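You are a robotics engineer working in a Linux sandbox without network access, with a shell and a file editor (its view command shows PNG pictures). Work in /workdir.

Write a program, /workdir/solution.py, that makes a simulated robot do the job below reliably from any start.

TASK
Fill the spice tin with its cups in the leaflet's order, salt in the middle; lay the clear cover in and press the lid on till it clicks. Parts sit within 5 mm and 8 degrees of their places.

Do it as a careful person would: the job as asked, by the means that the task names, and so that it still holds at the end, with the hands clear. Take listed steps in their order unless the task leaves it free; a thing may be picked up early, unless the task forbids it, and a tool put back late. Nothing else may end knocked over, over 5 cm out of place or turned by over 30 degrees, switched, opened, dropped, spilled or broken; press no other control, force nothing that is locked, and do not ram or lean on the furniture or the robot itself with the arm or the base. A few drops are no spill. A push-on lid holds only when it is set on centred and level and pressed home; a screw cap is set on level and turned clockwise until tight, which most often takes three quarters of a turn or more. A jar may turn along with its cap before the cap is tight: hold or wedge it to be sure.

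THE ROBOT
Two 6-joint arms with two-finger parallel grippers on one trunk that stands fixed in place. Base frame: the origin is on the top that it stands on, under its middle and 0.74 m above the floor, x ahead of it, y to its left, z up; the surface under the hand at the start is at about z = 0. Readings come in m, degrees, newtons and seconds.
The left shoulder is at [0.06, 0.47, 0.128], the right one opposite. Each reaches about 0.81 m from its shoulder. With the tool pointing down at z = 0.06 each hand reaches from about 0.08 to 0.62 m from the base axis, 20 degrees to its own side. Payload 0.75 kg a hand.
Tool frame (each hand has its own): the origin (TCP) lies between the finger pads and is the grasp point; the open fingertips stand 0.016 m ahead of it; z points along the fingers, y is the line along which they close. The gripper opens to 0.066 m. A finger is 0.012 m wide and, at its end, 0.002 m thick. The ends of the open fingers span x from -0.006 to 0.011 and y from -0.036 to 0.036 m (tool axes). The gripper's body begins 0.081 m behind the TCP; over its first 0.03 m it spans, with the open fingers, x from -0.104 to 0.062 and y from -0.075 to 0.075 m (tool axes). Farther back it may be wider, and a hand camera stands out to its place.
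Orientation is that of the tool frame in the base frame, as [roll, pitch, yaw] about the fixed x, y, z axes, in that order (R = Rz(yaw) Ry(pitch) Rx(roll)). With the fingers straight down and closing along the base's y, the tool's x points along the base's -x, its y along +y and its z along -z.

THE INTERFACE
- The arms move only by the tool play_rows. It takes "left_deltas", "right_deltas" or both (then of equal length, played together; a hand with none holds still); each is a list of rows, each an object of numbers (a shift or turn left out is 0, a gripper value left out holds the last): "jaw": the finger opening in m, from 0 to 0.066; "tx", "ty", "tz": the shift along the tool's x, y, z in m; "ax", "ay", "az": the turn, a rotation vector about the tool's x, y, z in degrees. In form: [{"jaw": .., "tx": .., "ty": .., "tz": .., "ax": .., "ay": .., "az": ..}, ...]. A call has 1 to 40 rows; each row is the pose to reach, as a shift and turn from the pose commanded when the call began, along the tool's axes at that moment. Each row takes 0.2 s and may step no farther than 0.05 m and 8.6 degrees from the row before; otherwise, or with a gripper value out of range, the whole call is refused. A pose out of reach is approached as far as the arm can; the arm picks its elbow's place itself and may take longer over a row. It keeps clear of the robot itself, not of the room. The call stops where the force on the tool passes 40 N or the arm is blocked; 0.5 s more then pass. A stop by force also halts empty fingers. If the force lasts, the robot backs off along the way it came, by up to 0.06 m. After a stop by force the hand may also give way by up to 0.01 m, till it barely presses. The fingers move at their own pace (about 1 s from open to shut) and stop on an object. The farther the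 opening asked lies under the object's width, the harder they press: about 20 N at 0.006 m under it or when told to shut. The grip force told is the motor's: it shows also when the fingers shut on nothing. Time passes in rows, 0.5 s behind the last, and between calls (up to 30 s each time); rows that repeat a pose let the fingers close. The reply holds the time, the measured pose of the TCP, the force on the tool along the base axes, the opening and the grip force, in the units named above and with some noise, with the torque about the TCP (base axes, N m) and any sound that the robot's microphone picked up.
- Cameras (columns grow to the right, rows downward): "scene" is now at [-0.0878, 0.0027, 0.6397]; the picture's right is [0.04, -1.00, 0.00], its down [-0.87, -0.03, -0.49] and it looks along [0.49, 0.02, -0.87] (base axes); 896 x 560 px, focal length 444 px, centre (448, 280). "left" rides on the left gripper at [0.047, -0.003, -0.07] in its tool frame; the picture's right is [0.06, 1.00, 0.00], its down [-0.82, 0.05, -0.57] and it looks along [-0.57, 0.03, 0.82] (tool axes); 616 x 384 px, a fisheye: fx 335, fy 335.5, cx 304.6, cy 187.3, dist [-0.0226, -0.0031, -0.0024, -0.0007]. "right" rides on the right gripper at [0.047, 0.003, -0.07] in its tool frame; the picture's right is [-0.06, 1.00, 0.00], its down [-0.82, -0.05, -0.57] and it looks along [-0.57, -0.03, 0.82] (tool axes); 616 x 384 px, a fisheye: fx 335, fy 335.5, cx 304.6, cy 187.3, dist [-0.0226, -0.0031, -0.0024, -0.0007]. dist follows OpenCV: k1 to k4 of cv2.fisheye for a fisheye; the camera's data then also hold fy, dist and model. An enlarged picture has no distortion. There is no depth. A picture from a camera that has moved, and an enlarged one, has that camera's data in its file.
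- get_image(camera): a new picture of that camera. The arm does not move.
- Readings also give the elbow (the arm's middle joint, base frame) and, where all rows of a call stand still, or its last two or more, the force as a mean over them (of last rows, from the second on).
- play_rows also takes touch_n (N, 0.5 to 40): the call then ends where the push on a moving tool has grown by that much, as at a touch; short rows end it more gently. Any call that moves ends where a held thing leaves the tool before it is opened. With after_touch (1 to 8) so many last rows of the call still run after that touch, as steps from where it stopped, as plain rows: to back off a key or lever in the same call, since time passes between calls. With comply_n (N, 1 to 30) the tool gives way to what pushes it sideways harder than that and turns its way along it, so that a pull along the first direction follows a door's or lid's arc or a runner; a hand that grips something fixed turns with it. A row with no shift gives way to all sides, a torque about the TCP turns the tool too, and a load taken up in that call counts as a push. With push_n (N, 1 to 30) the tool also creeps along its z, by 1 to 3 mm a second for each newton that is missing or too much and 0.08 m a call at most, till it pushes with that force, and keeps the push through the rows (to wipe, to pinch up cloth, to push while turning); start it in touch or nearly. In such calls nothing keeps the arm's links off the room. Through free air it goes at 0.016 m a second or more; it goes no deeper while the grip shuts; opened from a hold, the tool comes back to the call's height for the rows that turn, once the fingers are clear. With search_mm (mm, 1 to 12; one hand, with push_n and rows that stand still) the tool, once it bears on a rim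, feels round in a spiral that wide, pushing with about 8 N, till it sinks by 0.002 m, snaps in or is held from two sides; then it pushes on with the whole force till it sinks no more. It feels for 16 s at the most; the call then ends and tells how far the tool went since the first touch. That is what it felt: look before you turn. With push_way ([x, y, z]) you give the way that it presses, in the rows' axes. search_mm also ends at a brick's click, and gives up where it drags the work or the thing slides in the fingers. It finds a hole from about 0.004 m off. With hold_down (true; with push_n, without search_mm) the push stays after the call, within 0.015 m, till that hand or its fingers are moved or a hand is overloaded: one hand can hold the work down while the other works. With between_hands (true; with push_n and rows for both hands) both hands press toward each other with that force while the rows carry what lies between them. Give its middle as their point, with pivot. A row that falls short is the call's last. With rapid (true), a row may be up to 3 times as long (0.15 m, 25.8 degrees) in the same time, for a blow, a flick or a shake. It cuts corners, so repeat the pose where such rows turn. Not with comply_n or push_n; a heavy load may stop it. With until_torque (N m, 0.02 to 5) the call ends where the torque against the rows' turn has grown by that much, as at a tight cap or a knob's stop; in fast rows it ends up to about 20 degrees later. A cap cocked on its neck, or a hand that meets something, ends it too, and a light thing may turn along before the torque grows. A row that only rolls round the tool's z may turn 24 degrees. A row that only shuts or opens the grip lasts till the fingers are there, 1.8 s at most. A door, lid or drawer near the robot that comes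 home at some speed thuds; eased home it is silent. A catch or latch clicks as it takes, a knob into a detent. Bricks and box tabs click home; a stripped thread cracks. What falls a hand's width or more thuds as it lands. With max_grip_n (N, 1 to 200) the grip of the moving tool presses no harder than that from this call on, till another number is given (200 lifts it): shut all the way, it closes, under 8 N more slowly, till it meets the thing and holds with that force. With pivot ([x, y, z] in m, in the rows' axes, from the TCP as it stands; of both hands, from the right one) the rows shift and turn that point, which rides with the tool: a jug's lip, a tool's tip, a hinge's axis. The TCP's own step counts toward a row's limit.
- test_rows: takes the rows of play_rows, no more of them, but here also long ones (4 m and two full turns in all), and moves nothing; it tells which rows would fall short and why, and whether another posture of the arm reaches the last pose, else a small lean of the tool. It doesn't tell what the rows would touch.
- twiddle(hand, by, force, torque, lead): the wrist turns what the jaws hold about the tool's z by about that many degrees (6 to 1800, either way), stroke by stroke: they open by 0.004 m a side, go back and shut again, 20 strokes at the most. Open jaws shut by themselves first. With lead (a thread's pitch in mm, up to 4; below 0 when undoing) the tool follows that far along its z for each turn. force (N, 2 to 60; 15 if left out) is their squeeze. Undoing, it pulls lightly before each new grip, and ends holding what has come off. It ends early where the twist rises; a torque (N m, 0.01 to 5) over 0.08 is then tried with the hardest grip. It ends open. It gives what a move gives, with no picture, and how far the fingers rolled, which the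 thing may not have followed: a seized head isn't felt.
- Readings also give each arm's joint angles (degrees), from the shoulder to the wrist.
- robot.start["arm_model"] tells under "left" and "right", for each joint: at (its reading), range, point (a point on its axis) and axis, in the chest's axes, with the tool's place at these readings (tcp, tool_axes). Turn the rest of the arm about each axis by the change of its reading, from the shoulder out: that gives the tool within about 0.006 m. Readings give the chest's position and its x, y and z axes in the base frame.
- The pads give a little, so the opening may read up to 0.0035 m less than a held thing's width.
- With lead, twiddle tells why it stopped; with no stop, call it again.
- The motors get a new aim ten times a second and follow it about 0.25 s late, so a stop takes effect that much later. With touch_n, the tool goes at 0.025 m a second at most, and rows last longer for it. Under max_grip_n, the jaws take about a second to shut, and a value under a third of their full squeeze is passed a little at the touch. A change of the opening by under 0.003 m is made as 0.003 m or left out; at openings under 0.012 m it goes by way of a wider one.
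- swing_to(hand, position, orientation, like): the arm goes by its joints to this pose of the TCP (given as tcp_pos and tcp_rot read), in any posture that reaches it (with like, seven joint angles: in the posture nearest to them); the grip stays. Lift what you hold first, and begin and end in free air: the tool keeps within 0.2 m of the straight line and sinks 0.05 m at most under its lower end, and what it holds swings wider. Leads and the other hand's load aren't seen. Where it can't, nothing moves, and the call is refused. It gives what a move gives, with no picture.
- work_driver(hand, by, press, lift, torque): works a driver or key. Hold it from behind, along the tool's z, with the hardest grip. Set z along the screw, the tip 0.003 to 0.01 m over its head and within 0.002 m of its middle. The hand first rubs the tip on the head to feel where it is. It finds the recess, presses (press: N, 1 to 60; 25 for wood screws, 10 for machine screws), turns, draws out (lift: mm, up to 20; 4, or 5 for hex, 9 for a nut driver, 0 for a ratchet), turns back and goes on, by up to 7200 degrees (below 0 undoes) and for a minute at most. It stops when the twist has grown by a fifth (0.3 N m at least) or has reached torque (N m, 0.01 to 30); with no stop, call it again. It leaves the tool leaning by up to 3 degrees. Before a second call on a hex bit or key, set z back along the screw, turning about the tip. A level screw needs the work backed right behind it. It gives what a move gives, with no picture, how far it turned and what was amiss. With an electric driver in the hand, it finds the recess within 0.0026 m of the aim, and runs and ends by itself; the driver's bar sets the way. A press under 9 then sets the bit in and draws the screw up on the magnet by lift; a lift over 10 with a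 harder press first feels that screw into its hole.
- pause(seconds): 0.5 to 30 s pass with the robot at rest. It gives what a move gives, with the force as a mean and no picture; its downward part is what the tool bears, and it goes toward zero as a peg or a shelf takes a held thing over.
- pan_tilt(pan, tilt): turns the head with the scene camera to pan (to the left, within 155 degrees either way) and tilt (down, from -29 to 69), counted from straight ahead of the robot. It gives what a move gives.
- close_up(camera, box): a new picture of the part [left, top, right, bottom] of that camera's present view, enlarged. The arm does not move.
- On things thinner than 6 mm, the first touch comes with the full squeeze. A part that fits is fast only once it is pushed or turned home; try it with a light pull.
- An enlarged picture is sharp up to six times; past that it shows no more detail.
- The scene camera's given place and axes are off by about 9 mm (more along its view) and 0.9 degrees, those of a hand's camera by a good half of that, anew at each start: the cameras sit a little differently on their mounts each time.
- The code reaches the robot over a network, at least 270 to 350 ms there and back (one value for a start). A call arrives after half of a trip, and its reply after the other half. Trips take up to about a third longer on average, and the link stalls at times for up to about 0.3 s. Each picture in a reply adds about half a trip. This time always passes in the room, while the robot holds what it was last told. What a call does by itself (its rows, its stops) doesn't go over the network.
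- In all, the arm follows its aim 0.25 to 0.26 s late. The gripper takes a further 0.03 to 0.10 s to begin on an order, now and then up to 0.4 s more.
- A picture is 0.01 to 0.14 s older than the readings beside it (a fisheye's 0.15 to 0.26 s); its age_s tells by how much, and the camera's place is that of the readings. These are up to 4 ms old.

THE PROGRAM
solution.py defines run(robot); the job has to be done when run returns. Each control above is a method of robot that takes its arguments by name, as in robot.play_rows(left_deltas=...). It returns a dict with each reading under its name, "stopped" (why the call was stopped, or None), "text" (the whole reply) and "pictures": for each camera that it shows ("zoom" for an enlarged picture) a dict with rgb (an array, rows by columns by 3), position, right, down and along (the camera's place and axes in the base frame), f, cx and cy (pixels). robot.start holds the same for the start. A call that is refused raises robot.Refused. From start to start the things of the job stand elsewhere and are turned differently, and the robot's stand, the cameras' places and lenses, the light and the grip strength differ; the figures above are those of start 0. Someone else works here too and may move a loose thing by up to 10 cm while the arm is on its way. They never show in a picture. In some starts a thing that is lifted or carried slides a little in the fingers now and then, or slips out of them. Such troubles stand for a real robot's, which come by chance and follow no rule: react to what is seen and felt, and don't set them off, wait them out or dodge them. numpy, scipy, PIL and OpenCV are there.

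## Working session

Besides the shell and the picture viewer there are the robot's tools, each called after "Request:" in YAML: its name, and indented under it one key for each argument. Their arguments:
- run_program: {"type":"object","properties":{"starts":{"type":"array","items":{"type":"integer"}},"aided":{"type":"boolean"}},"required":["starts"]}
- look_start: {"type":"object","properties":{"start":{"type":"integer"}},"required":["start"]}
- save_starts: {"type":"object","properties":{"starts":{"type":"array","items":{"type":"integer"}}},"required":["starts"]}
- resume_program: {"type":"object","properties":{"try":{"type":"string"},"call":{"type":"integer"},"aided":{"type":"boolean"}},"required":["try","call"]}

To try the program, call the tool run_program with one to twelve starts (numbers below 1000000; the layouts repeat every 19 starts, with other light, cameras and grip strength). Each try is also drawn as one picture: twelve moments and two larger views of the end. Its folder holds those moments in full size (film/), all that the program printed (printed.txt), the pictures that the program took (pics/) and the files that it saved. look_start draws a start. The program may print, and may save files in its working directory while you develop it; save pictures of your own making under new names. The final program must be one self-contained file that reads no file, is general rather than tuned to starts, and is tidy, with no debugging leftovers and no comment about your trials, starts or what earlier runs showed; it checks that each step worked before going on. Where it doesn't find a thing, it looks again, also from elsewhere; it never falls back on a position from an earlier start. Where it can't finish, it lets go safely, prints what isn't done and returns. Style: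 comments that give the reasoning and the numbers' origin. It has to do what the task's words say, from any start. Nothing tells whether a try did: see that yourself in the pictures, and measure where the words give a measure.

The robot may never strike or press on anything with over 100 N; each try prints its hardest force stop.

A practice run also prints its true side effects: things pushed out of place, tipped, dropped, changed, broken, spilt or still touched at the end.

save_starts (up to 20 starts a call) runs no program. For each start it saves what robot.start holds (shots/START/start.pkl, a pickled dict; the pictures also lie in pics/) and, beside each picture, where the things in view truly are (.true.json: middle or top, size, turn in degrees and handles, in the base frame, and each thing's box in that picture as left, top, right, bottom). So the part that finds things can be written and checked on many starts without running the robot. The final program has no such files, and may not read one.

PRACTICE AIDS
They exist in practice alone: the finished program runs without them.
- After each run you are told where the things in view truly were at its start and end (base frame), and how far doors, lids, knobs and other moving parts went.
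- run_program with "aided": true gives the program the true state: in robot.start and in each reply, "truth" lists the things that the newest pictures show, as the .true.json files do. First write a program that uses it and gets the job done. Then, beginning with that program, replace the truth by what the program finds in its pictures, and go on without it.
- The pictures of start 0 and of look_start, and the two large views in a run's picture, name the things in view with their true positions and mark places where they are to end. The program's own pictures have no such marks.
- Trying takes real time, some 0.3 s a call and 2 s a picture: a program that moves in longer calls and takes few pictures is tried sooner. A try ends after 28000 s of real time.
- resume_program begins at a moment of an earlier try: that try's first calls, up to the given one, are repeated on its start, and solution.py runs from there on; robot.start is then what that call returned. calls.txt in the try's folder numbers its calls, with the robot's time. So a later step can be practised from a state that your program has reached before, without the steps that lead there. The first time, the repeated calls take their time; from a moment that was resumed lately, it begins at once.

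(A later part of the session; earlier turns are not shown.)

```bash
cd /workdir; cat > solution.py <<'EOF'
import numpy as np, pickle
from scipy.spatial.transform import Rotation as Rot

def proj(p, X):
    d=np.array(X)-p['position']
    return np.array([p['cx']+p['f']*(d@p['right'])/(d@p['along']), p['cy']+p['f']*(d@p['down'])/(d@p['along'])])

def run(robot):
    s=robot.start
    T={t['name']:t for t in s['truth']}
    r=robot.swing_to(hand='right',position=[0.3,-0.45,0.3],orientation=[180,0,180])
    r=robot.swing_to(hand='left',position=[0.3,0.45,0.3],orientation=[180,0,180])
    r=robot.pan_tilt(pan=0,tilt=45)
    r=robot.get_image(camera='scene'); print(r['text'], r.keys())
    p=r['pictures']['scene']
    c=np.array(T['round spice tin']['centre'])+[0.305,0,0]
    pts=np.array([proj(p,c+[dx,dy,dz]) for dx,dz in [(-0.09,-0.043),(0.02,0.23)] for dy in (-0.22,0.22)])
    b=[float(v) for v in (*pts.min(0),*pts.max(0))]
    r=robot.close_up(camera='scene',box=b); print(r['text'])
    print({k:(v if k!='rgb' else v.shape) for k,v in r['pictures']['zoom'].items()})
    w=(b[2]-b[0])/2;h=(b[3]-b[1])/2
    for i in range(2):
        for j in range(2):
            robot.close_up(camera='scene',box=[b[0]+i*w-5,b[1]+j*h-5,b[0]+i*w+w+5,b[1]+j*h+h+5])
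    for n in ['round spice tin','clear cover','spice tin lid','salt cup','chilli cup','oregano cup']:
        u=proj(p,T[n]['centre']); h=T[n]['size'][0]*450
        r=robot.close_up(camera='scene',box=[float(v) for v in [u[0]-h,u[1]-h,u[0]+h,u[1]+h]])
        print(n,r['text'],{k:(v if k!='rgb' else v.shape) for k,v in r['pictures']['zoom'].items()})
EOF
```

```text
(no output)
```

Request:
run_program:
  starts: [0]
  aided: true

```text
start 0: the program ran to its end; ended at 12 s after 15 calls; force stops 0; side effects: none; picture: runs/003_start0/film.png
truly, at the start (base frame, m): round spice tin middle [0.32, -0.005, 0.043], turned -90.0 degrees; salt cup middle [0.186, -0.249, 0.025], turned 154.0 degrees; turmeric cup middle [0.223, 0.32, 0.031], turned 165.0 degrees; chilli cup middle [0.477, -0.005, 0.031], turned -90.0 degrees; oregano cup middle [0.196, -0.156, 0.027], turned 119.0 degrees; coriander cup middle [0.477, 0.083, 0.031], turned -90.0 degrees; peppercorn cup middle [0.198, 0.157, 0.027], turned 71.0 degrees; cumin cup middle [0.465, -0.084, 0.031], turned -13.0 degrees; clear cover middle [0.429, 0.279, 0.021], turned -90.0 degrees; spice tin lid middle [0.413, -0.237, 0.029], turned -90.0 degrees; dark wooden board middle [0.365, -0.005, 0.006], turned -90.0 degrees; spice tin leaflet middle [0.625, -0.005, 0.133], turned -90.0 degrees; red napkin middle [0.356, 0.485, 0.021], its own corners [[0.315, 0.506, 0.001], [0.341, 0.385, 0.003], [0.331, 0.545, 0.03], [0.366, 0.573, 0.001]], 20% lying open
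truly, at the end (base frame, m): round spice tin middle [0.32, -0.005, 0.043], turned -90.0 degrees; salt cup middle [0.186, -0.249, 0.025], turned 154.0 degrees; turmeric cup middle [0.223, 0.32, 0.031], turned 165.0 degrees; chilli cup middle [0.477, -0.005, 0.031], turned -90.0 degrees; oregano cup middle [0.196, -0.156, 0.027], turned 119.0 degrees; coriander cup middle [0.477, 0.083, 0.031], turned -90.0 degrees; peppercorn cup middle [0.198, 0.157, 0.027], turned 71.0 degrees; cumin cup middle [0.465, -0.084, 0.031], turned -13.0 degrees; clear cover middle [0.429, 0.279, 0.021], turned -90.0 degrees; spice tin lid middle [0.413, -0.237, 0.029], turned -90.0 degrees; red napkin middle [0.356, 0.485, 0.021], its own corners [[0.315, 0.506, 0.001], [0.341, 0.385, 0.003], [0.331, 0.545, 0.03], [0.366, 0.573, 0.001]], 20% lying open; red tape gun middle [0.159, 0.766, 0.029], turned 10.0 degrees
taken dict_keys(['stopped', 'text', 'taken', 'truth', 'pictures'])
3.58 times; it has an f, cx and cy of its own
{'position': array([-0.0697, -0.    ,  0.662 ]), 'right': array([-3.e-04, -1.e+00,  0.e+00]), 'down': array([-7.074e-01,  2.000e-04, -7.068e-01]), 'along': array([ 7.068e-01, -2.000e-04, -7.074e-01]), 'f': 1588.9, 'cx': 438.3, 'cy': 479.3, 'age_s': 0.04, 'rgb': (560, 896, 3)}
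round spice tin 3.40 times; it has an f, cx and cy of its own {'position': array([-0.0697, -0.    ,  0.662 ]), 'right': array([-3.e-04, -1.e+00,  0.e+00]), 'down': array([-7.074e-01,  2.000e-04, -7.068e-01]), 'along': array([ 7.068e-01, -2.000e-04, -7.074e-01]), 'f': 1509.8, 'cx': 437.6, 'cy': -62.6, 'age_s': 0.037, 'rgb': (560, 896, 3)}
clear cover 3.60 times; it has an f, cx and cy of its own {'position': array([-0.0697, -0.    ,  0.662 ]), 'right': array([-3.e-04, -1.e+00,  0.e+00]), 'down': array([-7.074e-01,  2.000e-04, -7.068e-01]), 'along': array([ 7.068e-01, -2.000e-04, -7.074e-01]), 'f': 1597.1, 'cx': 1001.3, 'cy': 81.3, 'age_s': 0.028, 'rgb': (560, 896, 3)}
spice tin lid 3.42 times; it has an f, cx and cy of its own {'position': array([-0.0697, -0.    ,  0.662 ]), 'right': array([-3.e-04, -1.e+00,  0.e+00]), 'down': array([-7.074e-01,  2.000e-04, -7.068e-01]), 'along': array([ 7.068e-01, -2.000e-04, -7.074e-01]), 'f': 1518.1, 'cx': -7.7, 'cy': 76.2, 'age_s': 0.022, 'rgb': (560, 896, 3)}
salt cup 10.92 times; it has an f, cx and cy of its own {'position': array([-0.0697, -0.    ,  0.662 ]), 'right': array([-3.e-04, -1.e+00,  0.e+00]), 'down': array([-7.074e-01,  2.000e-04, -7.068e-01]), 'along': array([ 7.068e-01, -2.000e-04, -7.074e-01]), 'f': 4847.4, 'cx': -1462.9, 'cy': -1788.1, 'age_s': 0.033, 'rgb': (560, 896, 3)}
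chilli cup 10.92 times; it has an f, cx and cy of its own {'position': array([-0.0697, -0.    ,  0.662 ]), 'right': array([-3.e-04, -1.e+00,  0.e+00]), 'down': array([-7.074e-01,  2.000e-04, -7.068e-01]), 'along': array([ 7.068e-01, -2.000e-04, -7.074e-01]), 'f': 4847.4, 'cx': 420.2, 'cy': -64.4, 'age_s': 0.047, 'rgb': (560, 896, 3)}
oregano cup 10.92 times; it has an f, cx and cy of its own {'position': array([-0.0697, -0.    ,  0.662 ]), 'right': array([-3.e-04, -1.e+00,  0.e+00]), 'down': array([-7.074e-01,  2.000e-04, -7.068e-01]), 'along': array([ 7.068e-01, -2.000e-04, -7.074e-01]), 'f': 4847.4, 'cx': -738.0, 'cy': -1705.1, 'age_s': 0.035, 'rgb': (560, 896, 3)}
```

```bash
cd /workdir; ls runs/003_start0 runs/003_start0/pics; cat runs/003_start0/calls.txt | cut -c1-200
```

```text
runs/003_start0:
calls.txt
film
film.png
pics
printed.txt
solution.py

runs/003_start0/pics:
000_left.json
000_left.png
000_right.json
000_right.png
000_scene.json
000_scene.png
005_scene.json
005_scene.png
006_zoom.json
006_zoom.png
007_zoom.json
007_zoom.png
008_zoom.json
008_zoom.png
009_zoom.json
009_zoom.png
010_zoom.json
010_zoom.png
011_zoom.json
011_zoom.png
012_zoom.json
012_zoom.png
013_zoom.json
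013_zoom.png
014_zoom.json
014_zoom.png
015_zoom.json
015_zoom.png
017_zoom.json
017_zoom.png
1 2.1 s swing_to
2 3.8 s swing_to
3 5.3 s pan_tilt
4 5.7 s get_image
5 6.2 s close_up
6 6.7 s close_up
7 7.2 s close_up
8 7.7 s close_up
9 8.2 s close_up
10 8.7 s close_up
11 9.2 s close_up
12 9.8 s close_up
13 10.5 s close_up
14 11.1 s close_up
15 11.6 s close_up
```

View /workdir/runs/003_start0/pics/006_zoom.png

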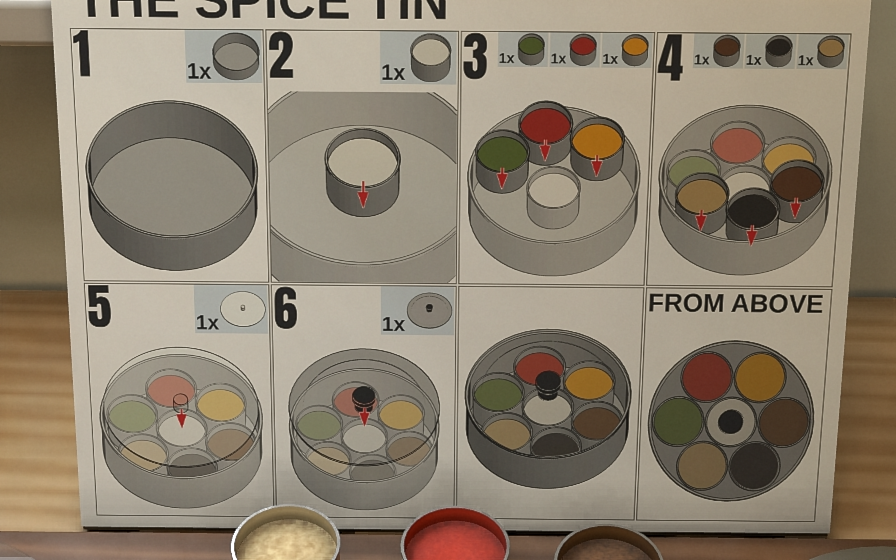

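```bash
cd /workdir; cat > mont.py <<'EOF'
import sys
from PIL import Image
def mont(files,out,cols=2,scale=1.0):
    ims=[Image.open(f).convert('RGB') if isinstance(f,str) else Image.fromarray(f) for f in files]
    w=max(i.width for i in ims);h=max(i.height for i in ims)
    rows=(len(ims)+cols-1)//cols
    W=Image.new('RGB',(w*cols,h*rows))
    for j,im in enumerate(ims): W.paste(im,((j%cols)*w,(j//cols)*h))
    if scale!=1: W=W.resize((int(W.width*scale),int(W.height*scale)),Image.LANCZOS)
    W.save(out)
if __name__=='__main__':
    mont(sys.argv[4:],sys.argv[1],int(sys.argv[2]),float(sys.argv[3]))
EOF
P=runs/003_start0/pics; python3 mont.py pics/a.png 2 1 $P/007_zoom.png $P/009_zoom.png $P/008_zoom.png $P/010_zoom.png; python3 mont.py pics/b.png 2 1 $P/011_zoom.png $P/012_zoom.png $P/013_zoom.png $P/015_zoom.png
```

```text
(no output)
```

View /workdir/pics/a.png

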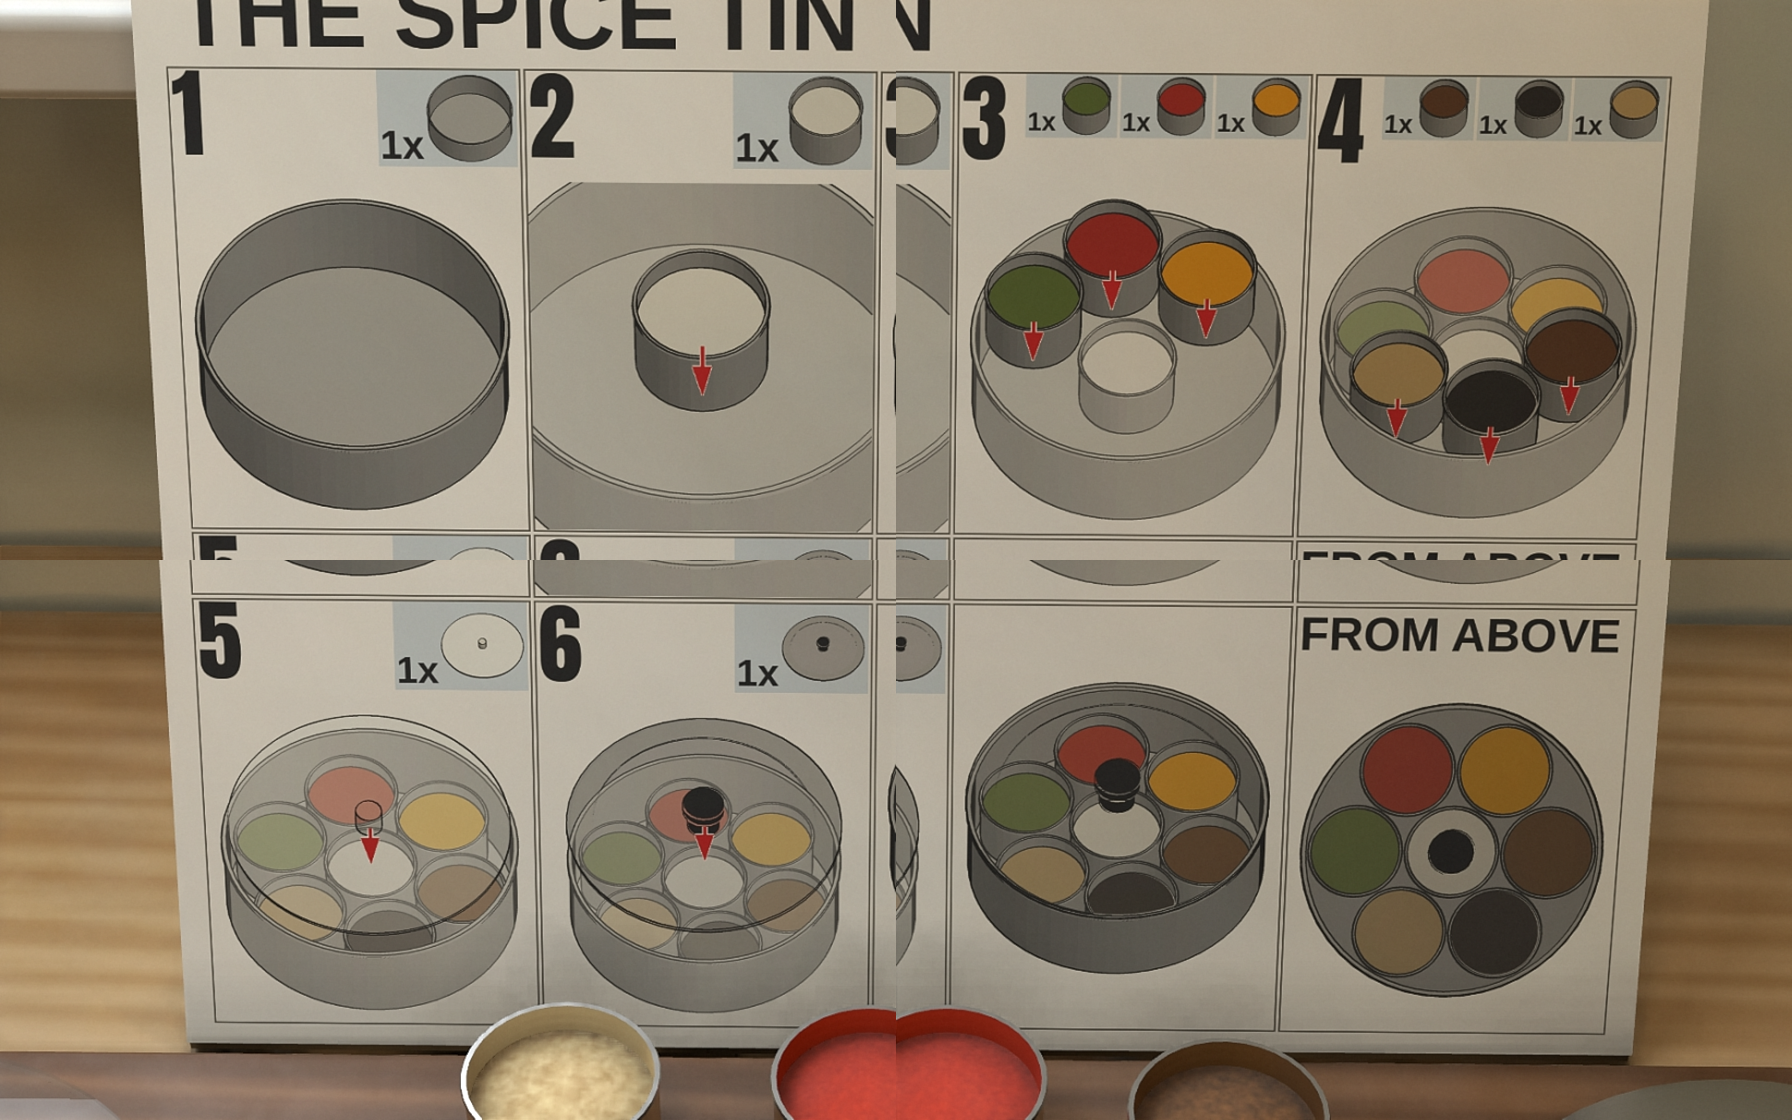

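View /workdir/pics/b.png

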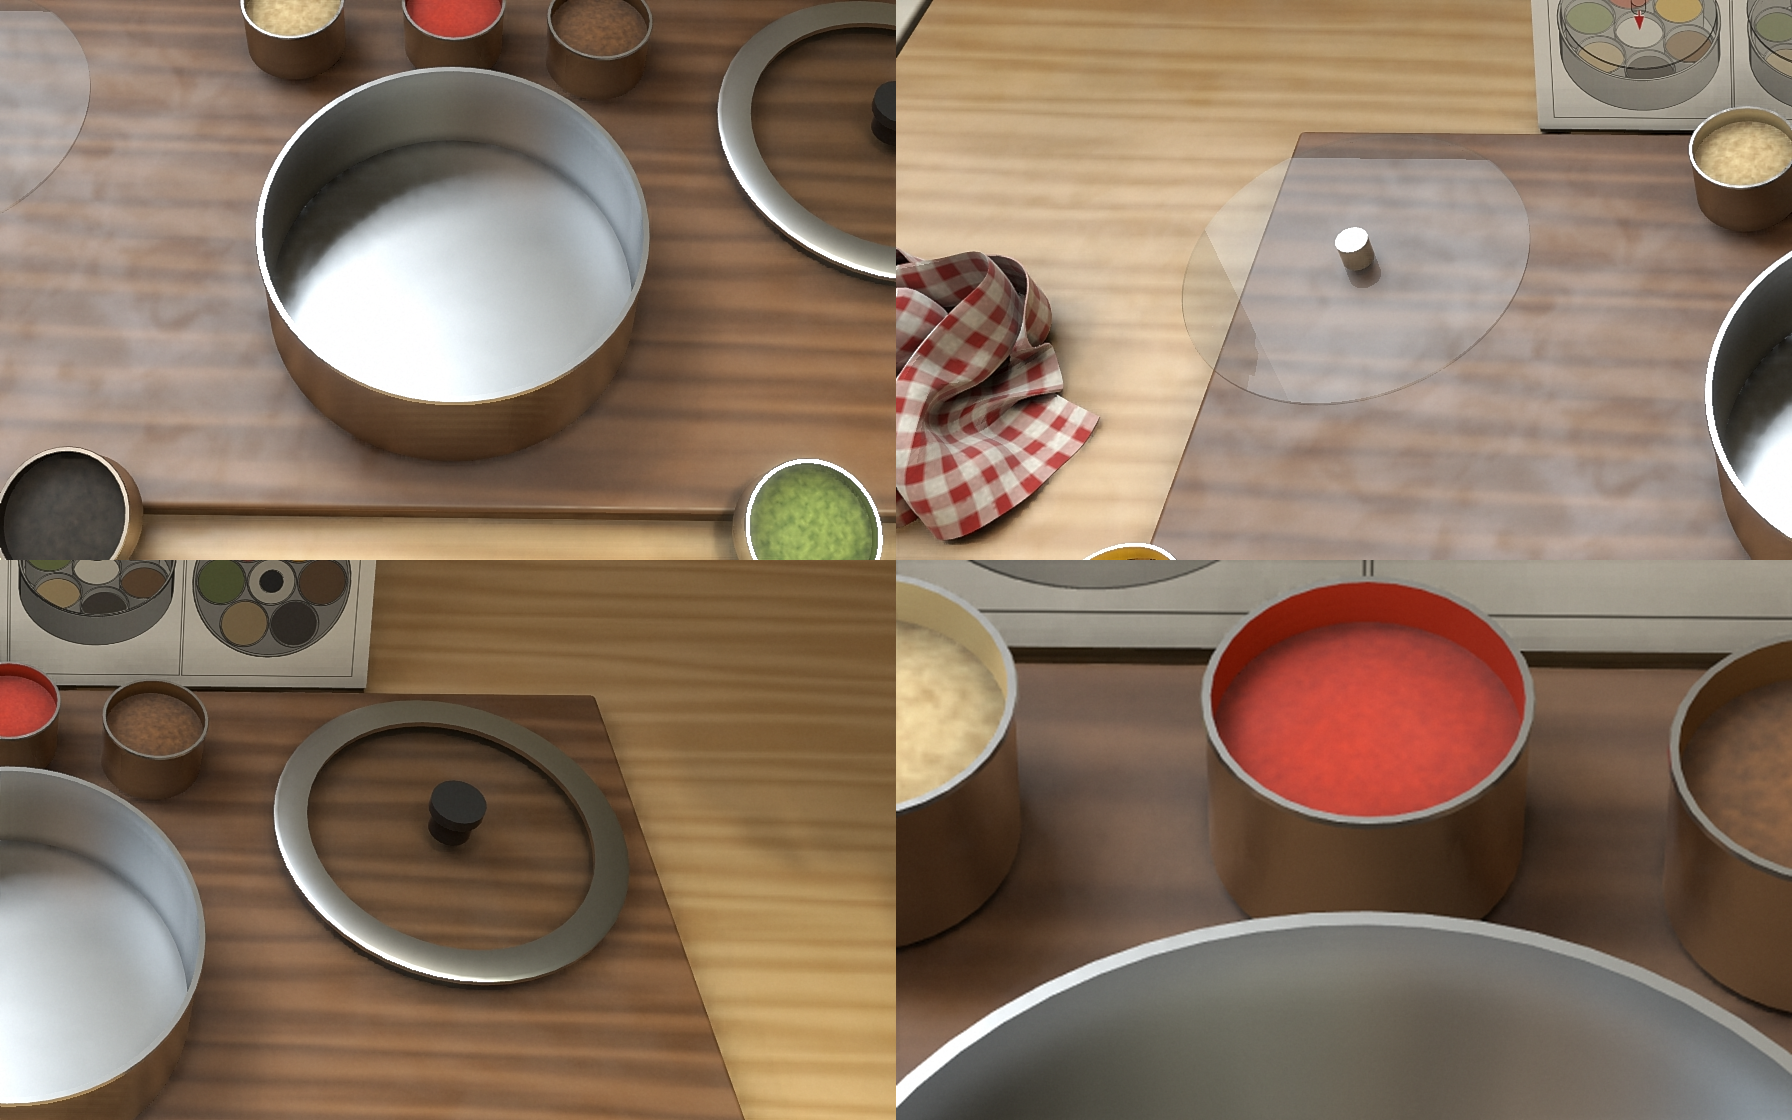

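Request:
look_start:
  start: 10

```text
t: 0.0
left_tcp_pos: [0.3087, 0.1704, 0.2351]
left_tcp_rot: [179.3, -0.6, 179.7]
left_ft_force: [-0.3, 0.0, 0.8]
left_moment: [-0.02, -0.01, -0.04]
left_opening: 0.0661
left_gripper_force: 0.1
left_joint angles: [50.3, 6.5, 0.0, 80.6, 0.0, 93.9, 50.0]
left_elbow: [0.12, 0.3979, 0.4192]
right_tcp_pos: [0.3512, -0.0375, 0.2293]
right_tcp_rot: [-178.9, -0.7, -179.8]
right_ft_force: [-0.6, -0.6, -0.5]
right_moment: [-0.06, 0.04, 0.0]
right_opening: 0.0661
right_gripper_force: 0.1
right_joint angles: [56.1, 49.4, 0.0, 10.3, 0.0, 121.5, 55.8]
right_elbow: [0.2089, -0.2489, 0.278]
chest position: [0.0002, 0.0001, 0.1279]
chest axes: [[1.0, 0.0, 0.0], [0.0, 1.0, 0.0], [0.0, 0.0, 1.0]]
head pan, tilt: [-19.2, 63.5]
pictures: runs/004_start10/pics/000_scene.png, runs/004_start10/pics/000_right.png, runs/004_start10/pics/000_left.png
```

View /workdir/runs/003_start0/film.png

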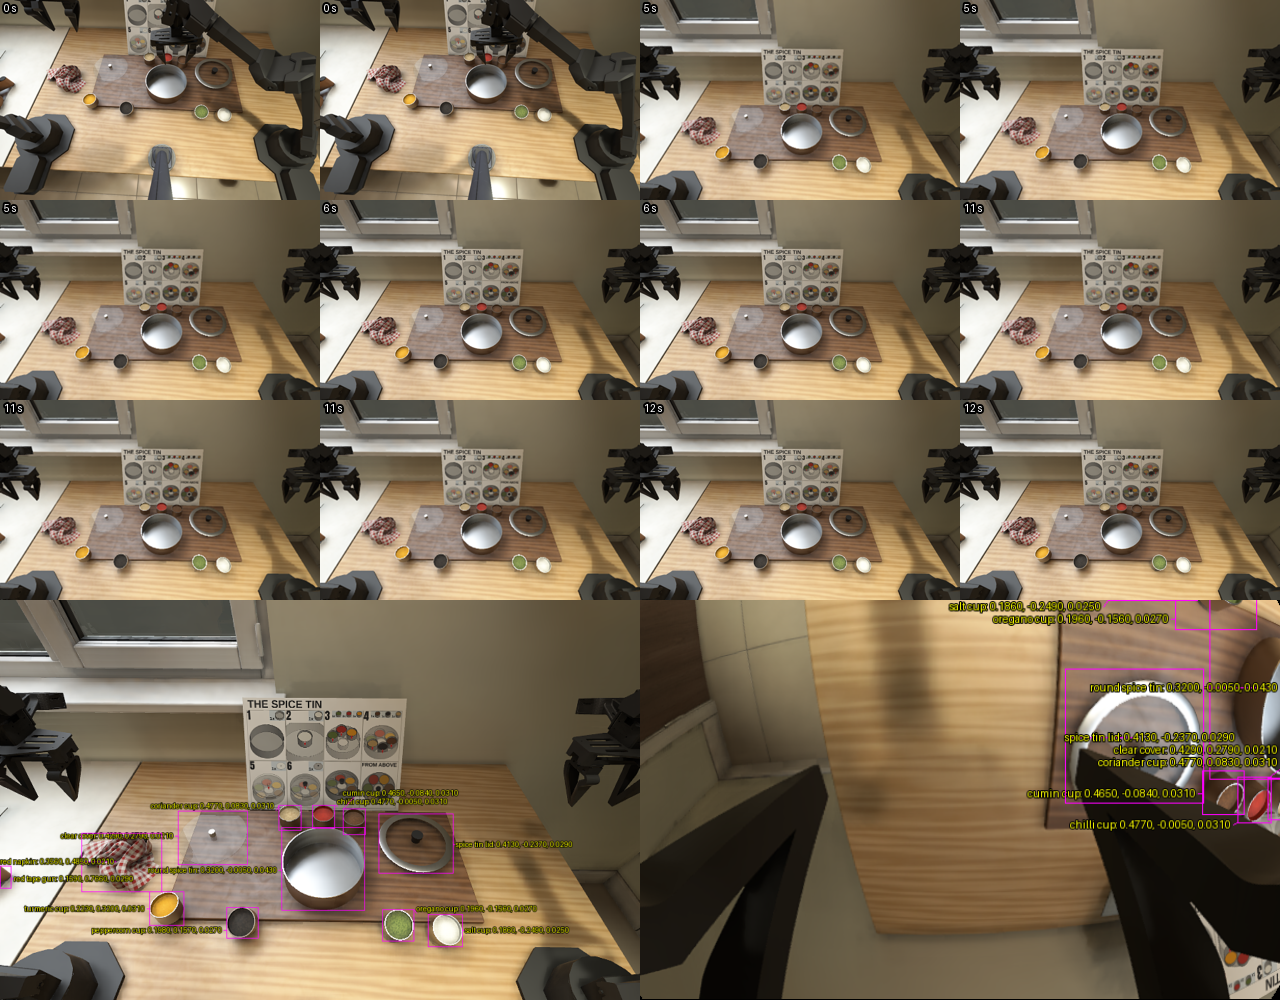

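```bash
cd /workdir; cat > lib0.py <<'EOF'
import numpy as np, pickle
from scipy.spatial.transform import Rotation as Rot
np.set_printoptions(precision=4,suppress=True,linewidth=200)
def rpy(a): return Rot.from_euler('xyz',a,degrees=True).as_matrix()
def torpy(R): return [float(v) for v in Rot.from_matrix(R).as_euler('xyz',degrees=True)]
def rv(R): return Rot.from_matrix(R).as_rotvec(degrees=True)
def fromrv(v): return Rot.from_rotvec(v,degrees=True).as_matrix()
def down(yaw,lean=0):
    # yaw: direction the camera looks toward (tool -x); lean: fingers point that way
    return fromrv([0,0,yaw])@rpy([180,0,180])@fromrv([0,-lean,0])
class Arm:
    def __init__(s,robot,side,log):
        s.robot=robot; s.side=side; s.log=log; s.take(robot.start); s.cp=s.p.copy(); s.cR=s.R.copy()
    def take(s,r):
        s.r=r; s.p=np.array(r[s.side+'_tcp_pos']); s.R=rpy(r[s.side+'_tcp_rot']); s.q=np.array(r[s.side+'_joint angles']); s.F=np.array(r[s.side+'_ft_force'])
    def swing(s,p,R):
        r=s.robot.swing_to(hand=s.side,position=[float(v) for v in p],orientation=torpy(R)); s.take(r); s.cp=np.array(p,float); s.cR=R.copy(); return r
    def rows(s,poses,jaw=None,**kw):
        rows=[]
        for p,R in poses:
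            d=s.cR.T@(np.array(p)-s.cp); a=rv(s.cR.T@R)
            row=dict(zip(['tx','ty','tz','ax','ay','az'],[float(v) for v in (*d,*a)]))
            if jaw is not None: row['jaw']=jaw
            rows.append(row)
        r=s.robot.play_rows(**{s.side+'_deltas':rows},**kw); s.take(r); s.cp=np.array(poses[-1][0],float); s.cR=poses[-1][1].copy(); return r
    def line(s,p,R=None,step=0.03,astep=8,hold=0,**kw):
        p=np.array(p,float); R=s.cR if R is None else R
        a=rv(s.cR.T@R); n=int(max(1,np.ceil(np.linalg.norm(p-s.cp)/step),np.ceil(np.linalg.norm(a)/astep)))
        return s.rows([(s.cp+(p-s.cp)*k/n,s.cR@fromrv(a*k/n)) for k in range(1,n+1)]+[(p,R)]*hold,**kw)
    def show(s,tag=''):
        print(tag,'t',s.r['t'],'cmd',s.cp,'err mm',np.round((s.p-s.cp)*1000,1),'deg',np.round(rv(s.R@s.cR.T),1),'q',s.q,'F',s.F,'op',s.r[s.side+'_opening'],s.r['stopped'],list(s.r['pictures']))
    def snap(s,tag=''):
        r=s.robot.get_image(camera=s.side)
        pic=r['pictures'][s.side]
        s.log.append(dict(tag=tag,side=s.side,p=s.p,R=s.R,q=s.q,cp=s.cp,cR=s.cR,F=s.F,pic=pic,truth=r.get('truth')))
        return pic
EOF
cat lib0.py > solution.py; cat >> solution.py <<'EOF'
def run(robot):
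    log=[]
    T={t['name']:t for t in robot.start['truth']}
    c=np.array(T['round spice tin']['centre']); c[2]=0
    L=Arm(robot,'left',log); A=Arm(robot,'right',log)
    L.swing([0.3,0.45,0.3],down(0))
    A.swing(c+[0,0,0.16],down(0)); A.show()
    r=A.line(A.cp,hold=2); A.show('still'); print(r['text'])
    for ax in range(3):
        for d in [1,1,1,1,-1,-1,-1,-1,-1,-1,2]:
            e=np.zeros(3); e[ax]=d*1e-3
            A.line(A.cp+e); A.show(f'ax{ax} {d}')
    for yaw,lean,dz,dx,dy in [(0,0,0.16,0,0),(30,0,0.12,0,0),(60,0,0.12,0,0),(60,20,0.12,0.03,0.03),(120,0,0.14,0,-0.03),(180,0,0.14,0,-0.03),(0,0,0.14,0,-0.03),(-60,0,0.14,0,-0.03),(-100,0,0.14,0,-0.03)]:
        A.line(c+[dx,dy,dz],down(yaw,lean)); A.show(f'{yaw} {lean}'); A.snap()
    A.swing([0.3,-0.45,0.3],down(0))
    L.swing(c+[0,0.03,0.16],down(0)); L.show()
    for yaw,lean,dz,dx,dy in [(0,0,0.16,0,0.03),(-60,0,0.12,0,0),(-60,20,0.12,0.03,-0.03),(-120,0,0.14,0,0.03),(-180,0,0.14,0,0.03),(0,0,0.14,0,0.03),(60,0,0.14,0,0.03)]:
        L.line(c+[dx,dy,dz],down(yaw,lean)); L.show(f'{yaw} {lean}'); L.snap()
    pickle.dump(log,open('log.pkl','wb'))
EOF
```

```text
(no output)
```

Request:
run_program:
  starts: [0]
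  aided: true

```text
start 0: the program ran to its end; ended at 88 s after 70 calls; force stops 0; side effects: none; picture: runs/005_start0/film.png
truly, at the start (base frame, m): round spice tin middle [0.32, -0.005, 0.043], turned -90.0 degrees; salt cup middle [0.186, -0.249, 0.025], turned 154.0 degrees; turmeric cup middle [0.223, 0.32, 0.031], turned 165.0 degrees; chilli cup middle [0.477, -0.005, 0.031], turned -90.0 degrees; oregano cup middle [0.196, -0.156, 0.027], turned 119.0 degrees; coriander cup middle [0.477, 0.083, 0.031], turned -90.0 degrees; peppercorn cup middle [0.198, 0.157, 0.027], turned 71.0 degrees; cumin cup middle [0.465, -0.084, 0.031], turned -13.0 degrees; clear cover middle [0.429, 0.279, 0.021], turned -90.0 degrees; spice tin lid middle [0.413, -0.237, 0.029], turned -90.0 degrees; dark wooden board middle [0.365, -0.005, 0.006], turned -90.0 degrees; spice tin leaflet middle [0.625, -0.005, 0.133], turned -90.0 degrees; red napkin middle [0.356, 0.485, 0.021], its own corners [[0.315, 0.506, 0.001], [0.341, 0.385, 0.003], [0.331, 0.545, 0.03], [0.366, 0.573, 0.001]], 20% lying open
truly, at the end (base frame, m): round spice tin middle [0.32, -0.005, 0.043], turned -90.0 degrees; salt cup middle [0.186, -0.249, 0.025], turned 154.0 degrees; turmeric cup middle [0.223, 0.32, 0.031], turned 165.0 degrees; chilli cup middle [0.477, -0.005, 0.031], turned -90.0 degrees; oregano cup middle [0.196, -0.156, 0.027], turned 119.0 degrees; coriander cup middle [0.477, 0.083, 0.031], turned -90.0 degrees; peppercorn cup middle [0.198, 0.157, 0.027], turned 71.0 degrees; cumin cup middle [0.465, -0.084, 0.031], turned -13.0 degrees; clear cover middle [0.429, 0.279, 0.021], turned -90.0 degrees; spice tin lid middle [0.413, -0.237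, 0.029], turned -90.0 degrees; dark wooden board middle [0.365, -0.005, 0.006], turned -90.0 degrees; spice tin leaflet middle [0.625, -0.005, 0.133], turned -90.0 degrees
4.9 cmd [ 0.32  -0.005  0.12 ] err mm [ -1.1  -1.8 -20.3] deg [-2.1  1.2 -0.2] q [60.8 40.4  0.  53.2  0.  88.8  0.9] F [ 0.5  0.4 -0.8] op 0.0659 None []
60 20 t 46.8 cmd [0.35  0.025 0.12 ] err mm [ -2.7  -1.6 -21.1] deg [-2.2  1.2  0.1] q [59.8 33.7  0.  66.9  0.  61.9 -0.4] F [1.9 5.3 1.2] op 0.0659 None []
120 0 t 49.7 cmd [ 0.32  -0.035  0.14 ] err mm [ -0.7  -1.5 -19.7] deg [-1.8  1.3 -0.5] q [ 59.   33.2   0.   61.9   0.2  87.2 -60.5] F [-0.2  0.2 -1.8] op 0.0659 None []
180 0 t 52.7 cmd [ 0.32  -0.035  0.14 ] err mm [  0.1  -1.4 -17.3] deg [-1.8  1.1 -0.4] q [  59.1   33.1    0.    61.6    0.    87.4 -120.6] F [ 2.3  2.9 -0.1] op 0.0659 None []
0 0 t 55.6 cmd [ 0.32  -0.035  0.14 ] err mm [ -0.7  -1.5 -15.4] deg [  -2.1   -1.5 -126.1] q [  59.1   33.     0.    61.4   -0.1   87.7 -174.8] F [-1.4 -1.3 -2.2] op 0.0659 None []
-60 0 t 58.5 cmd [ 0.32  -0.035  0.14 ] err mm [ -0.9  -0.8 -15.1] deg [  -1.9   -1.4 -125. ] q [  59.2   33.     0.    61.3   -0.2   87.6 -115.8] F [0.8 2.5 0.4] op 0.0659 None []
-100 0 t 61.3 cmd [ 0.32  -0.035  0.14 ] err mm [ -1.1  -1.1 -15. ] deg [  -2.    -1.5 -125.2] q [ 59.2  32.9   0.   61.4  -0.2  87.7 -75.6] F [-1.1 -1.8 -1.6] op 0.0659 None []
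 t 66.0 cmd [0.32  0.025 0.16 ] err mm [-3.4  2.3 -7.7] deg [ 1.2  0.9 -0.5] q [59.8 34.   0.  54.4  0.2 93.1 59.3] F [-1.9  4.  -1.8] op 0.0659 None []
0 0 t 67.1 cmd [0.32  0.025 0.16 ] err mm [-2.3  1.8 -7.7] deg [ 1.1  0.8 -0.4] q [59.8 34.1  0.  54.1  0.2 93.1 59.4] F [-3.   4.2 -0.6] op 0.0659 None []
-60 0 t 70.1 cmd [ 0.32  -0.005  0.12 ] err mm [ 0.4  3.6 -7.9] deg [1.2 0.8 0.4] q [61.  41.5  0.  48.8  0.2 91.1  1.4] F [-1.8  4.2 -1.8] op 0.0659 None []
-60 20 t 72.0 cmd [ 0.35  -0.035  0.12 ] err mm [ -1.5   0.9 -22.3] deg [ 2.3  1.2 -0.2] q [60.3 36.1  0.  62.9 -0.1 63.6  0.1] F [ 3.1 -4.9  0. ] op 0.0659 None []
-120 0 t 75.0 cmd [0.32  0.025 0.14 ] err mm [  1.1   2.8 -18.4] deg [2.1 1.3 0.4] q [ 59.4  35.5   0.   57.7   0.   89.3 -60.2] F [-0.2 -0.2 -1.1] op 0.0659 None []
-180 0 t 78.0 cmd [0.32  0.025 0.14 ] err mm [  0.8   1.9 -18.9] deg [1.8 1.  0.5] q [  59.5   35.4    0.    58.    -0.1   88.8 -120.1] F [ 1.1 -2.4 -0.5] op 0.0659 None []
0 0 t 83.9 cmd [0.32  0.025 0.14 ] err mm [ -0.2   1.1 -16.9] deg [ 1.6  1.  -0.2] q [59.6 35.2  0.  57.9  0.1 88.9 59.4] F [ 3.  -4.3  1.5] op 0.0659 None []
60 0 t 86.9 cmd [0.32  0.025 0.14 ] err mm [ -0.9   1.9 -16.1] deg [ 1.9  1.1 -0.2] q [ 59.6  35.1   0.   57.8   0.1  89.2 119.5] F [-0.5 -0.2 -0.2] op 0.0659 None []
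```

```bash
cd /workdir; head -62 runs/005_start0/printed.txt | cut -c1-175 | grep -v '^left_\|^chest\|^head' | sed 's/op 0.06.*//'; P=runs/005_start0/pics; ls $P | grep png | tr '\n' ' '
```

```text
 t 2.8 cmd [ 0.32  -0.005  0.16 ] err mm [-0.4 -0.2 -3.5] deg [-0.4  0.2  0.1] q [60.8 39.2  0.  44.4  0.  96.9 60.6] F [1.2 0.8 0.2] 
still t 4.3 cmd [ 0.32  -0.005  0.16 ] err mm [-0.4 -0.5 -4.4] deg [-0.5  0.3  0.1] q [60.8 39.2  0.  44.5  0.  96.8 60.6] F [-0.2  1.1  2.2] 
t: 4.3
right_tcp_pos: [0.3196, -0.0055, 0.1556]
right_tcp_rot: [-179.5, -0.3, -179.9]
right_ft_force: [-0.2, 1.1, 2.2]
right_mean force: [-0.07, 0.7, 1.13]
right_moment: [-0.09, 0.03, -0.01]
right_opening: 0.0659
right_gripper_force: 0.0
right_joint angles: [60.8, 39.2, 0.0, 44.5, 0.0, 96.8, 60.6]
right_elbow: [0.175, -0.264, 0.323]
right joints allow a turn about the tool's z of: [110.0, -230.0]
ax0 1 t 5.3 cmd [ 0.321 -0.005  0.16 ] err mm [-1.3 -0.4 -4.8] deg [-0.5  0.3  0.3] q [60.8 39.2  0.  44.6  0.  96.7 60.4] F [0.9 0.5 2.1] 
ax0 1 t 6.4 cmd [ 0.322 -0.005  0.16 ] err mm [-1.8 -0.9 -7. ] deg [-0.7  0.4  0.3] q [60.7 39.5  0.  44.7  0.  96.7 60.3] F [-2.5 -3.7 -1.2] 
ax0 1 t 7.5 cmd [ 0.323 -0.005  0.16 ] err mm [-2.7 -0.9 -7. ] deg [-0.7  0.4  0.3] q [60.7 39.5  0.  44.6  0.  96.7 60.3] F [-2.7 -3.7 -0.2] 
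ax0 1 t 8.6 cmd [ 0.324 -0.005  0.16 ] err mm [-2.3 -0.4 -7.2] deg [-0.8  0.4  0.3] q [60.6 39.9  0.  43.9  0.  97.1 60.2] F [-2.5 -4.5 -1.7] 
ax0 -1 t 9.6 cmd [ 0.323 -0.005  0.16 ] err mm [-1.3 -0.4 -7.6] deg [-0.8  0.5  0.3] q [60.6 39.9  0.  43.9  0.  97.2 60.2] F [1.5 1.8 0.5] 
ax0 -1 t 10.9 cmd [ 0.322 -0.005  0.16 ] err mm [-0.3 -0.4 -8. ] deg [-0.8  0.5  0.3] q [60.6 40.   0.  43.9  0.  97.1 60.2] F [1.3 2.1 1.5] 
ax0 -1 t 12.0 cmd [ 0.321 -0.005  0.16 ] err mm [ 0.7 -0.5 -8.2] deg [-0.8  0.5  0.3] q [60.6 40.   0.  44.   0.  97.1 60.2] F [0.  0.3 1.1] 
ax0 -1 t 13.1 cmd [ 0.32  -0.005  0.16 ] err mm [ 1.8 -0.8 -8.8] deg [-0.9  0.5  0.2] q [60.6 40.   0.  44.   0.  97.1 60.3] F [1.5 2.  1.2] 
ax0 -1 t 14.2 cmd [ 0.319 -0.005  0.16 ] err mm [  2.   -1.7 -11.4] deg [-1.3  0.7 -0.2] q [60.6 40.   0.  44.5  0.1 97.  60.8] F [2.  2.9 1.3] 
ax0 -1 t 15.2 cmd [ 0.318 -0.005  0.16 ] err mm [  1.6  -1.  -13.9] deg [-1.5  0.8 -0.2] q [60.8 40.   0.  44.9  0.1 96.7 60.9] F [2.7 4.  1.8] 
ax0 2 t 16.2 cmd [ 0.32  -0.005  0.16 ] err mm [ -0.4  -1.  -13.3] deg [-1.4  0.8 -0.2] q [60.8 40.   0.  44.9  0.1 96.7 60.9] F [-1.8 -3.2 -2. ] 
ax1 1 t 17.4 cmd [ 0.32  -0.004  0.16 ] err mm [ -0.5  -1.6 -11.9] deg [-1.2  0.7 -0.2] q [60.8 40.   0.  44.7  0.1 96.8 60.9] F [-2.1 -4.1 -2.1] 
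ax1 1 t 18.4 cmd [ 0.32  -0.003  0.16 ] err mm [ 0.2 -1.5 -8. ] deg [-0.9  0.5 -0.2] q [60.8 40.   0.  43.8  0.1 97.2 60.9] F [-3.1 -5.3 -2.2] 
ax1 1 t 19.4 cmd [ 0.32  -0.002  0.16 ] err mm [ 0.5 -2.  -8.9] deg [-0.9  0.5 -0.2] q [60.8 40.2  0.  43.6  0.1 97.2 60.9] F [-1.8 -4.8 -1.6] 
ax1 1 t 20.5 cmd [ 0.32  -0.001  0.16 ] err mm [ 0.5 -2.9 -8.9] deg [-0.8  0.5 -0.2] q [60.8 40.2  0.  43.6  0.1 97.2 60.9] F [-3.6 -4.6 -1. ] 
ax1 -1 t 21.5 cmd [ 0.32  -0.002  0.16 ] err mm [ 0.5 -1.7 -8.8] deg [-0.8  0.5 -0.2] q [60.8 40.3  0.  43.5  0.1 97.2 60.9] F [-1.4 -1.   0.5] 
ax1 -1 t 22.6 cmd [ 0.32  -0.003  0.16 ] err mm [ 0.5 -0.7 -8.9] deg [-0.8  0.5 -0.2] q [60.8 40.3  0.  43.5  0.1 97.2 60.9] F [-0.8 -1.5  0. ] 
ax1 -1 t 23.6 cmd [ 0.32  -0.004  0.16 ] err mm [ 0.4  0.1 -9.4] deg [-0.9  0.6 -0.2] q [60.8 40.3  0.  43.6  0.1 97.2 60.9] F [0.9 1.9 2.5] 
ax1 -1 t 24.7 cmd [ 0.32  -0.005  0.16 ] err mm [ -0.2  -0.1 -14. ] deg [-1.4  0.8 -0.2] q [60.8 40.3  0.  44.4  0.1 96.9 60.9] F [2.  4.6 0.6] 
ax1 -1 t 25.8 cmd [ 0.32  -0.006  0.16 ] err mm [ -0.3   0.8 -14.3] deg [-1.4  0.8 -0.2] q [60.8 40.3  0.  44.5  0.1 96.9 60.9] F [1.2 3.6 0.7] 
ax1 -1 t 26.9 cmd [ 0.32  -0.007  0.16 ] err mm [ -0.9   0.7 -17.9] deg [-1.8  1.  -0.2] q [60.8 40.3  0.  45.2  0.1 96.6 60.9] F [2.7 5.3 1.9] 
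ax1 2 t 27.9 cmd [ 0.32  -0.005  0.16 ] err mm [ -0.5  -0.5 -14.7] deg [-1.5  0.9 -0.2] q [60.8 40.2  0.  44.8  0.1 96.8 60.9] F [-1.3 -2.4 -1. ] 
ax2 1 t 29.0 cmd [ 0.32  -0.005  0.161] err mm [ -0.5  -0.6 -15.1] deg [-1.5  0.9 -0.2] q [60.8 40.2  0.  44.6  0.1 96.9 60.9] F [-0.6 -2.4 -1.5] 
ax2 1 t 30.0 cmd [ 0.32  -0.005  0.162] err mm [ -0.4  -0.5 -13.8] deg [-1.4  0.8 -0.2] q [60.8 40.2  0.  44.3  0.1 97.1 60.9] F [-1.9 -3.  -1.3] 
ax2 1 t 31.0 cmd [ 0.32  -0.005  0.163] err mm [ -0.3  -0.4 -14.6] deg [-1.3  0.8 -0.2] q [60.8 40.2  0.  44.2  0.1 97.2 60.9] F [-0.8 -2.1 -1.7] 
ax2 1 t 32.1 cmd [ 0.32  -0.005  0.164] err mm [ -0.5  -0.8 -12.9] deg [-1.3  0.8 -0.2] q [60.8 40.2  0.  43.7  0.1 97.7 60.9] F [-0.5 -2.6 -1.7] 
ax2 -1 t 33.1 cmd [ 0.32  -0.005  0.163] err mm [ -0.4  -0.7 -11.7] deg [-1.3  0.8 -0.2] q [60.8 40.2  0.  43.7  0.1 97.7 60.9] F [0.4 0.7 0. ] 
ax2 -1 t 34.2 cmd [ 0.32  -0.005  0.162] err mm [  0.    0.1 -10.8] deg [-1.2  0.7 -0.2] q [60.8 40.2  0.  43.7  0.1 97.5 60.9] F [1.8 2.2 1.4] 
ax2 -1 t 35.3 cmd [ 0.32  -0.005  0.161] err mm [  0.1   0.3 -10.8] deg [-1.1  0.7 -0.2] q [60.8 40.2  0.  43.8  0.1 97.3 60.9] F [2.4 3.  1.6] 
ax2 -1 t 36.3 cmd [ 0.32  -0.005  0.16 ] err mm [ -0.4  -0.3 -13.9] deg [-1.4  0.8 -0.2] q [60.8 40.2  0.  44.6  0.1 96.8 60.9] F [2.1 4.9 1. ] 
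ax2 -1 t 37.3 cmd [ 0.32  -0.005  0.159] err mm [ -0.4  -1.  -17.3] deg [-1.7  1.  -0.2] q [60.8 40.3  0.  45.4  0.1 96.3 60.9] F [1.9 5.  0.4] 
ax2 -1 t 38.4 cmd [ 0.32  -0.005  0.158] err mm [ -0.4  -0.9 -16.8] deg [-1.6  1.  -0.2] q [60.8 40.3  0.  45.5  0.1 96.2 60.9] F [3.5 4.7 0.4] 
ax2 2 t 39.5 cmd [ 0.32  -0.005  0.16 ] err mm [ -0.5  -1.2 -18.6] deg [-1.7  1.  -0.2] q [60.8 40.2  0.  45.6  0.1 96.2 60.9] F [ 0.4  0.7 -1.9] 
0 0 t 40.5 cmd [ 0.32  -0.005  0.16 ] err mm [ -0.5  -1.1 -18.4] deg [-1.7  1.  -0.2] q [60.8 40.2  0.  45.5  0.1 96.2 60.9] F [-0.1  0.3 -0.8] 
30 0 t 42.6 cmd [ 0.32  -0.005  0.12 ] err mm [ -0.9  -1.5 -20.7] deg [-2.   1.1 -0.4] q [60.8 40.5  0.  53.1  0.  88.8 31.1] F [2.5 5.9 0.2] 
60 0 t 44.9 cmd [ 0.32  -0.005  0.12 ] err mm [ -1.1  -1.8 -20.3] deg [-2.1  1.2 -0.2] q [60.8 40.4  0.  53.2  0.  88.8  0.9] F [ 0.5  0.4 -0.8] 
60 20 t 46.8 cmd [0.35  0.025 0.12 ] err mm [ -2.7  -1.6 -21.1] deg [-2.2  1.2  0.1] q [59.8 33.7  0.  66.9  0.  61.9 -0.4] F [1.9 5.3 1.2] 
000_left.png 000_right.png 000_scene.png 045_right.png 048_right.png 050_right.png 052_right.png 055_right.png 057_right.png 060_right.png 062_right.png 065_right.png 070_left.png 072_left.png 074_left.png 077_left.png 080_left.png 083_left.png 085_left.png 
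```

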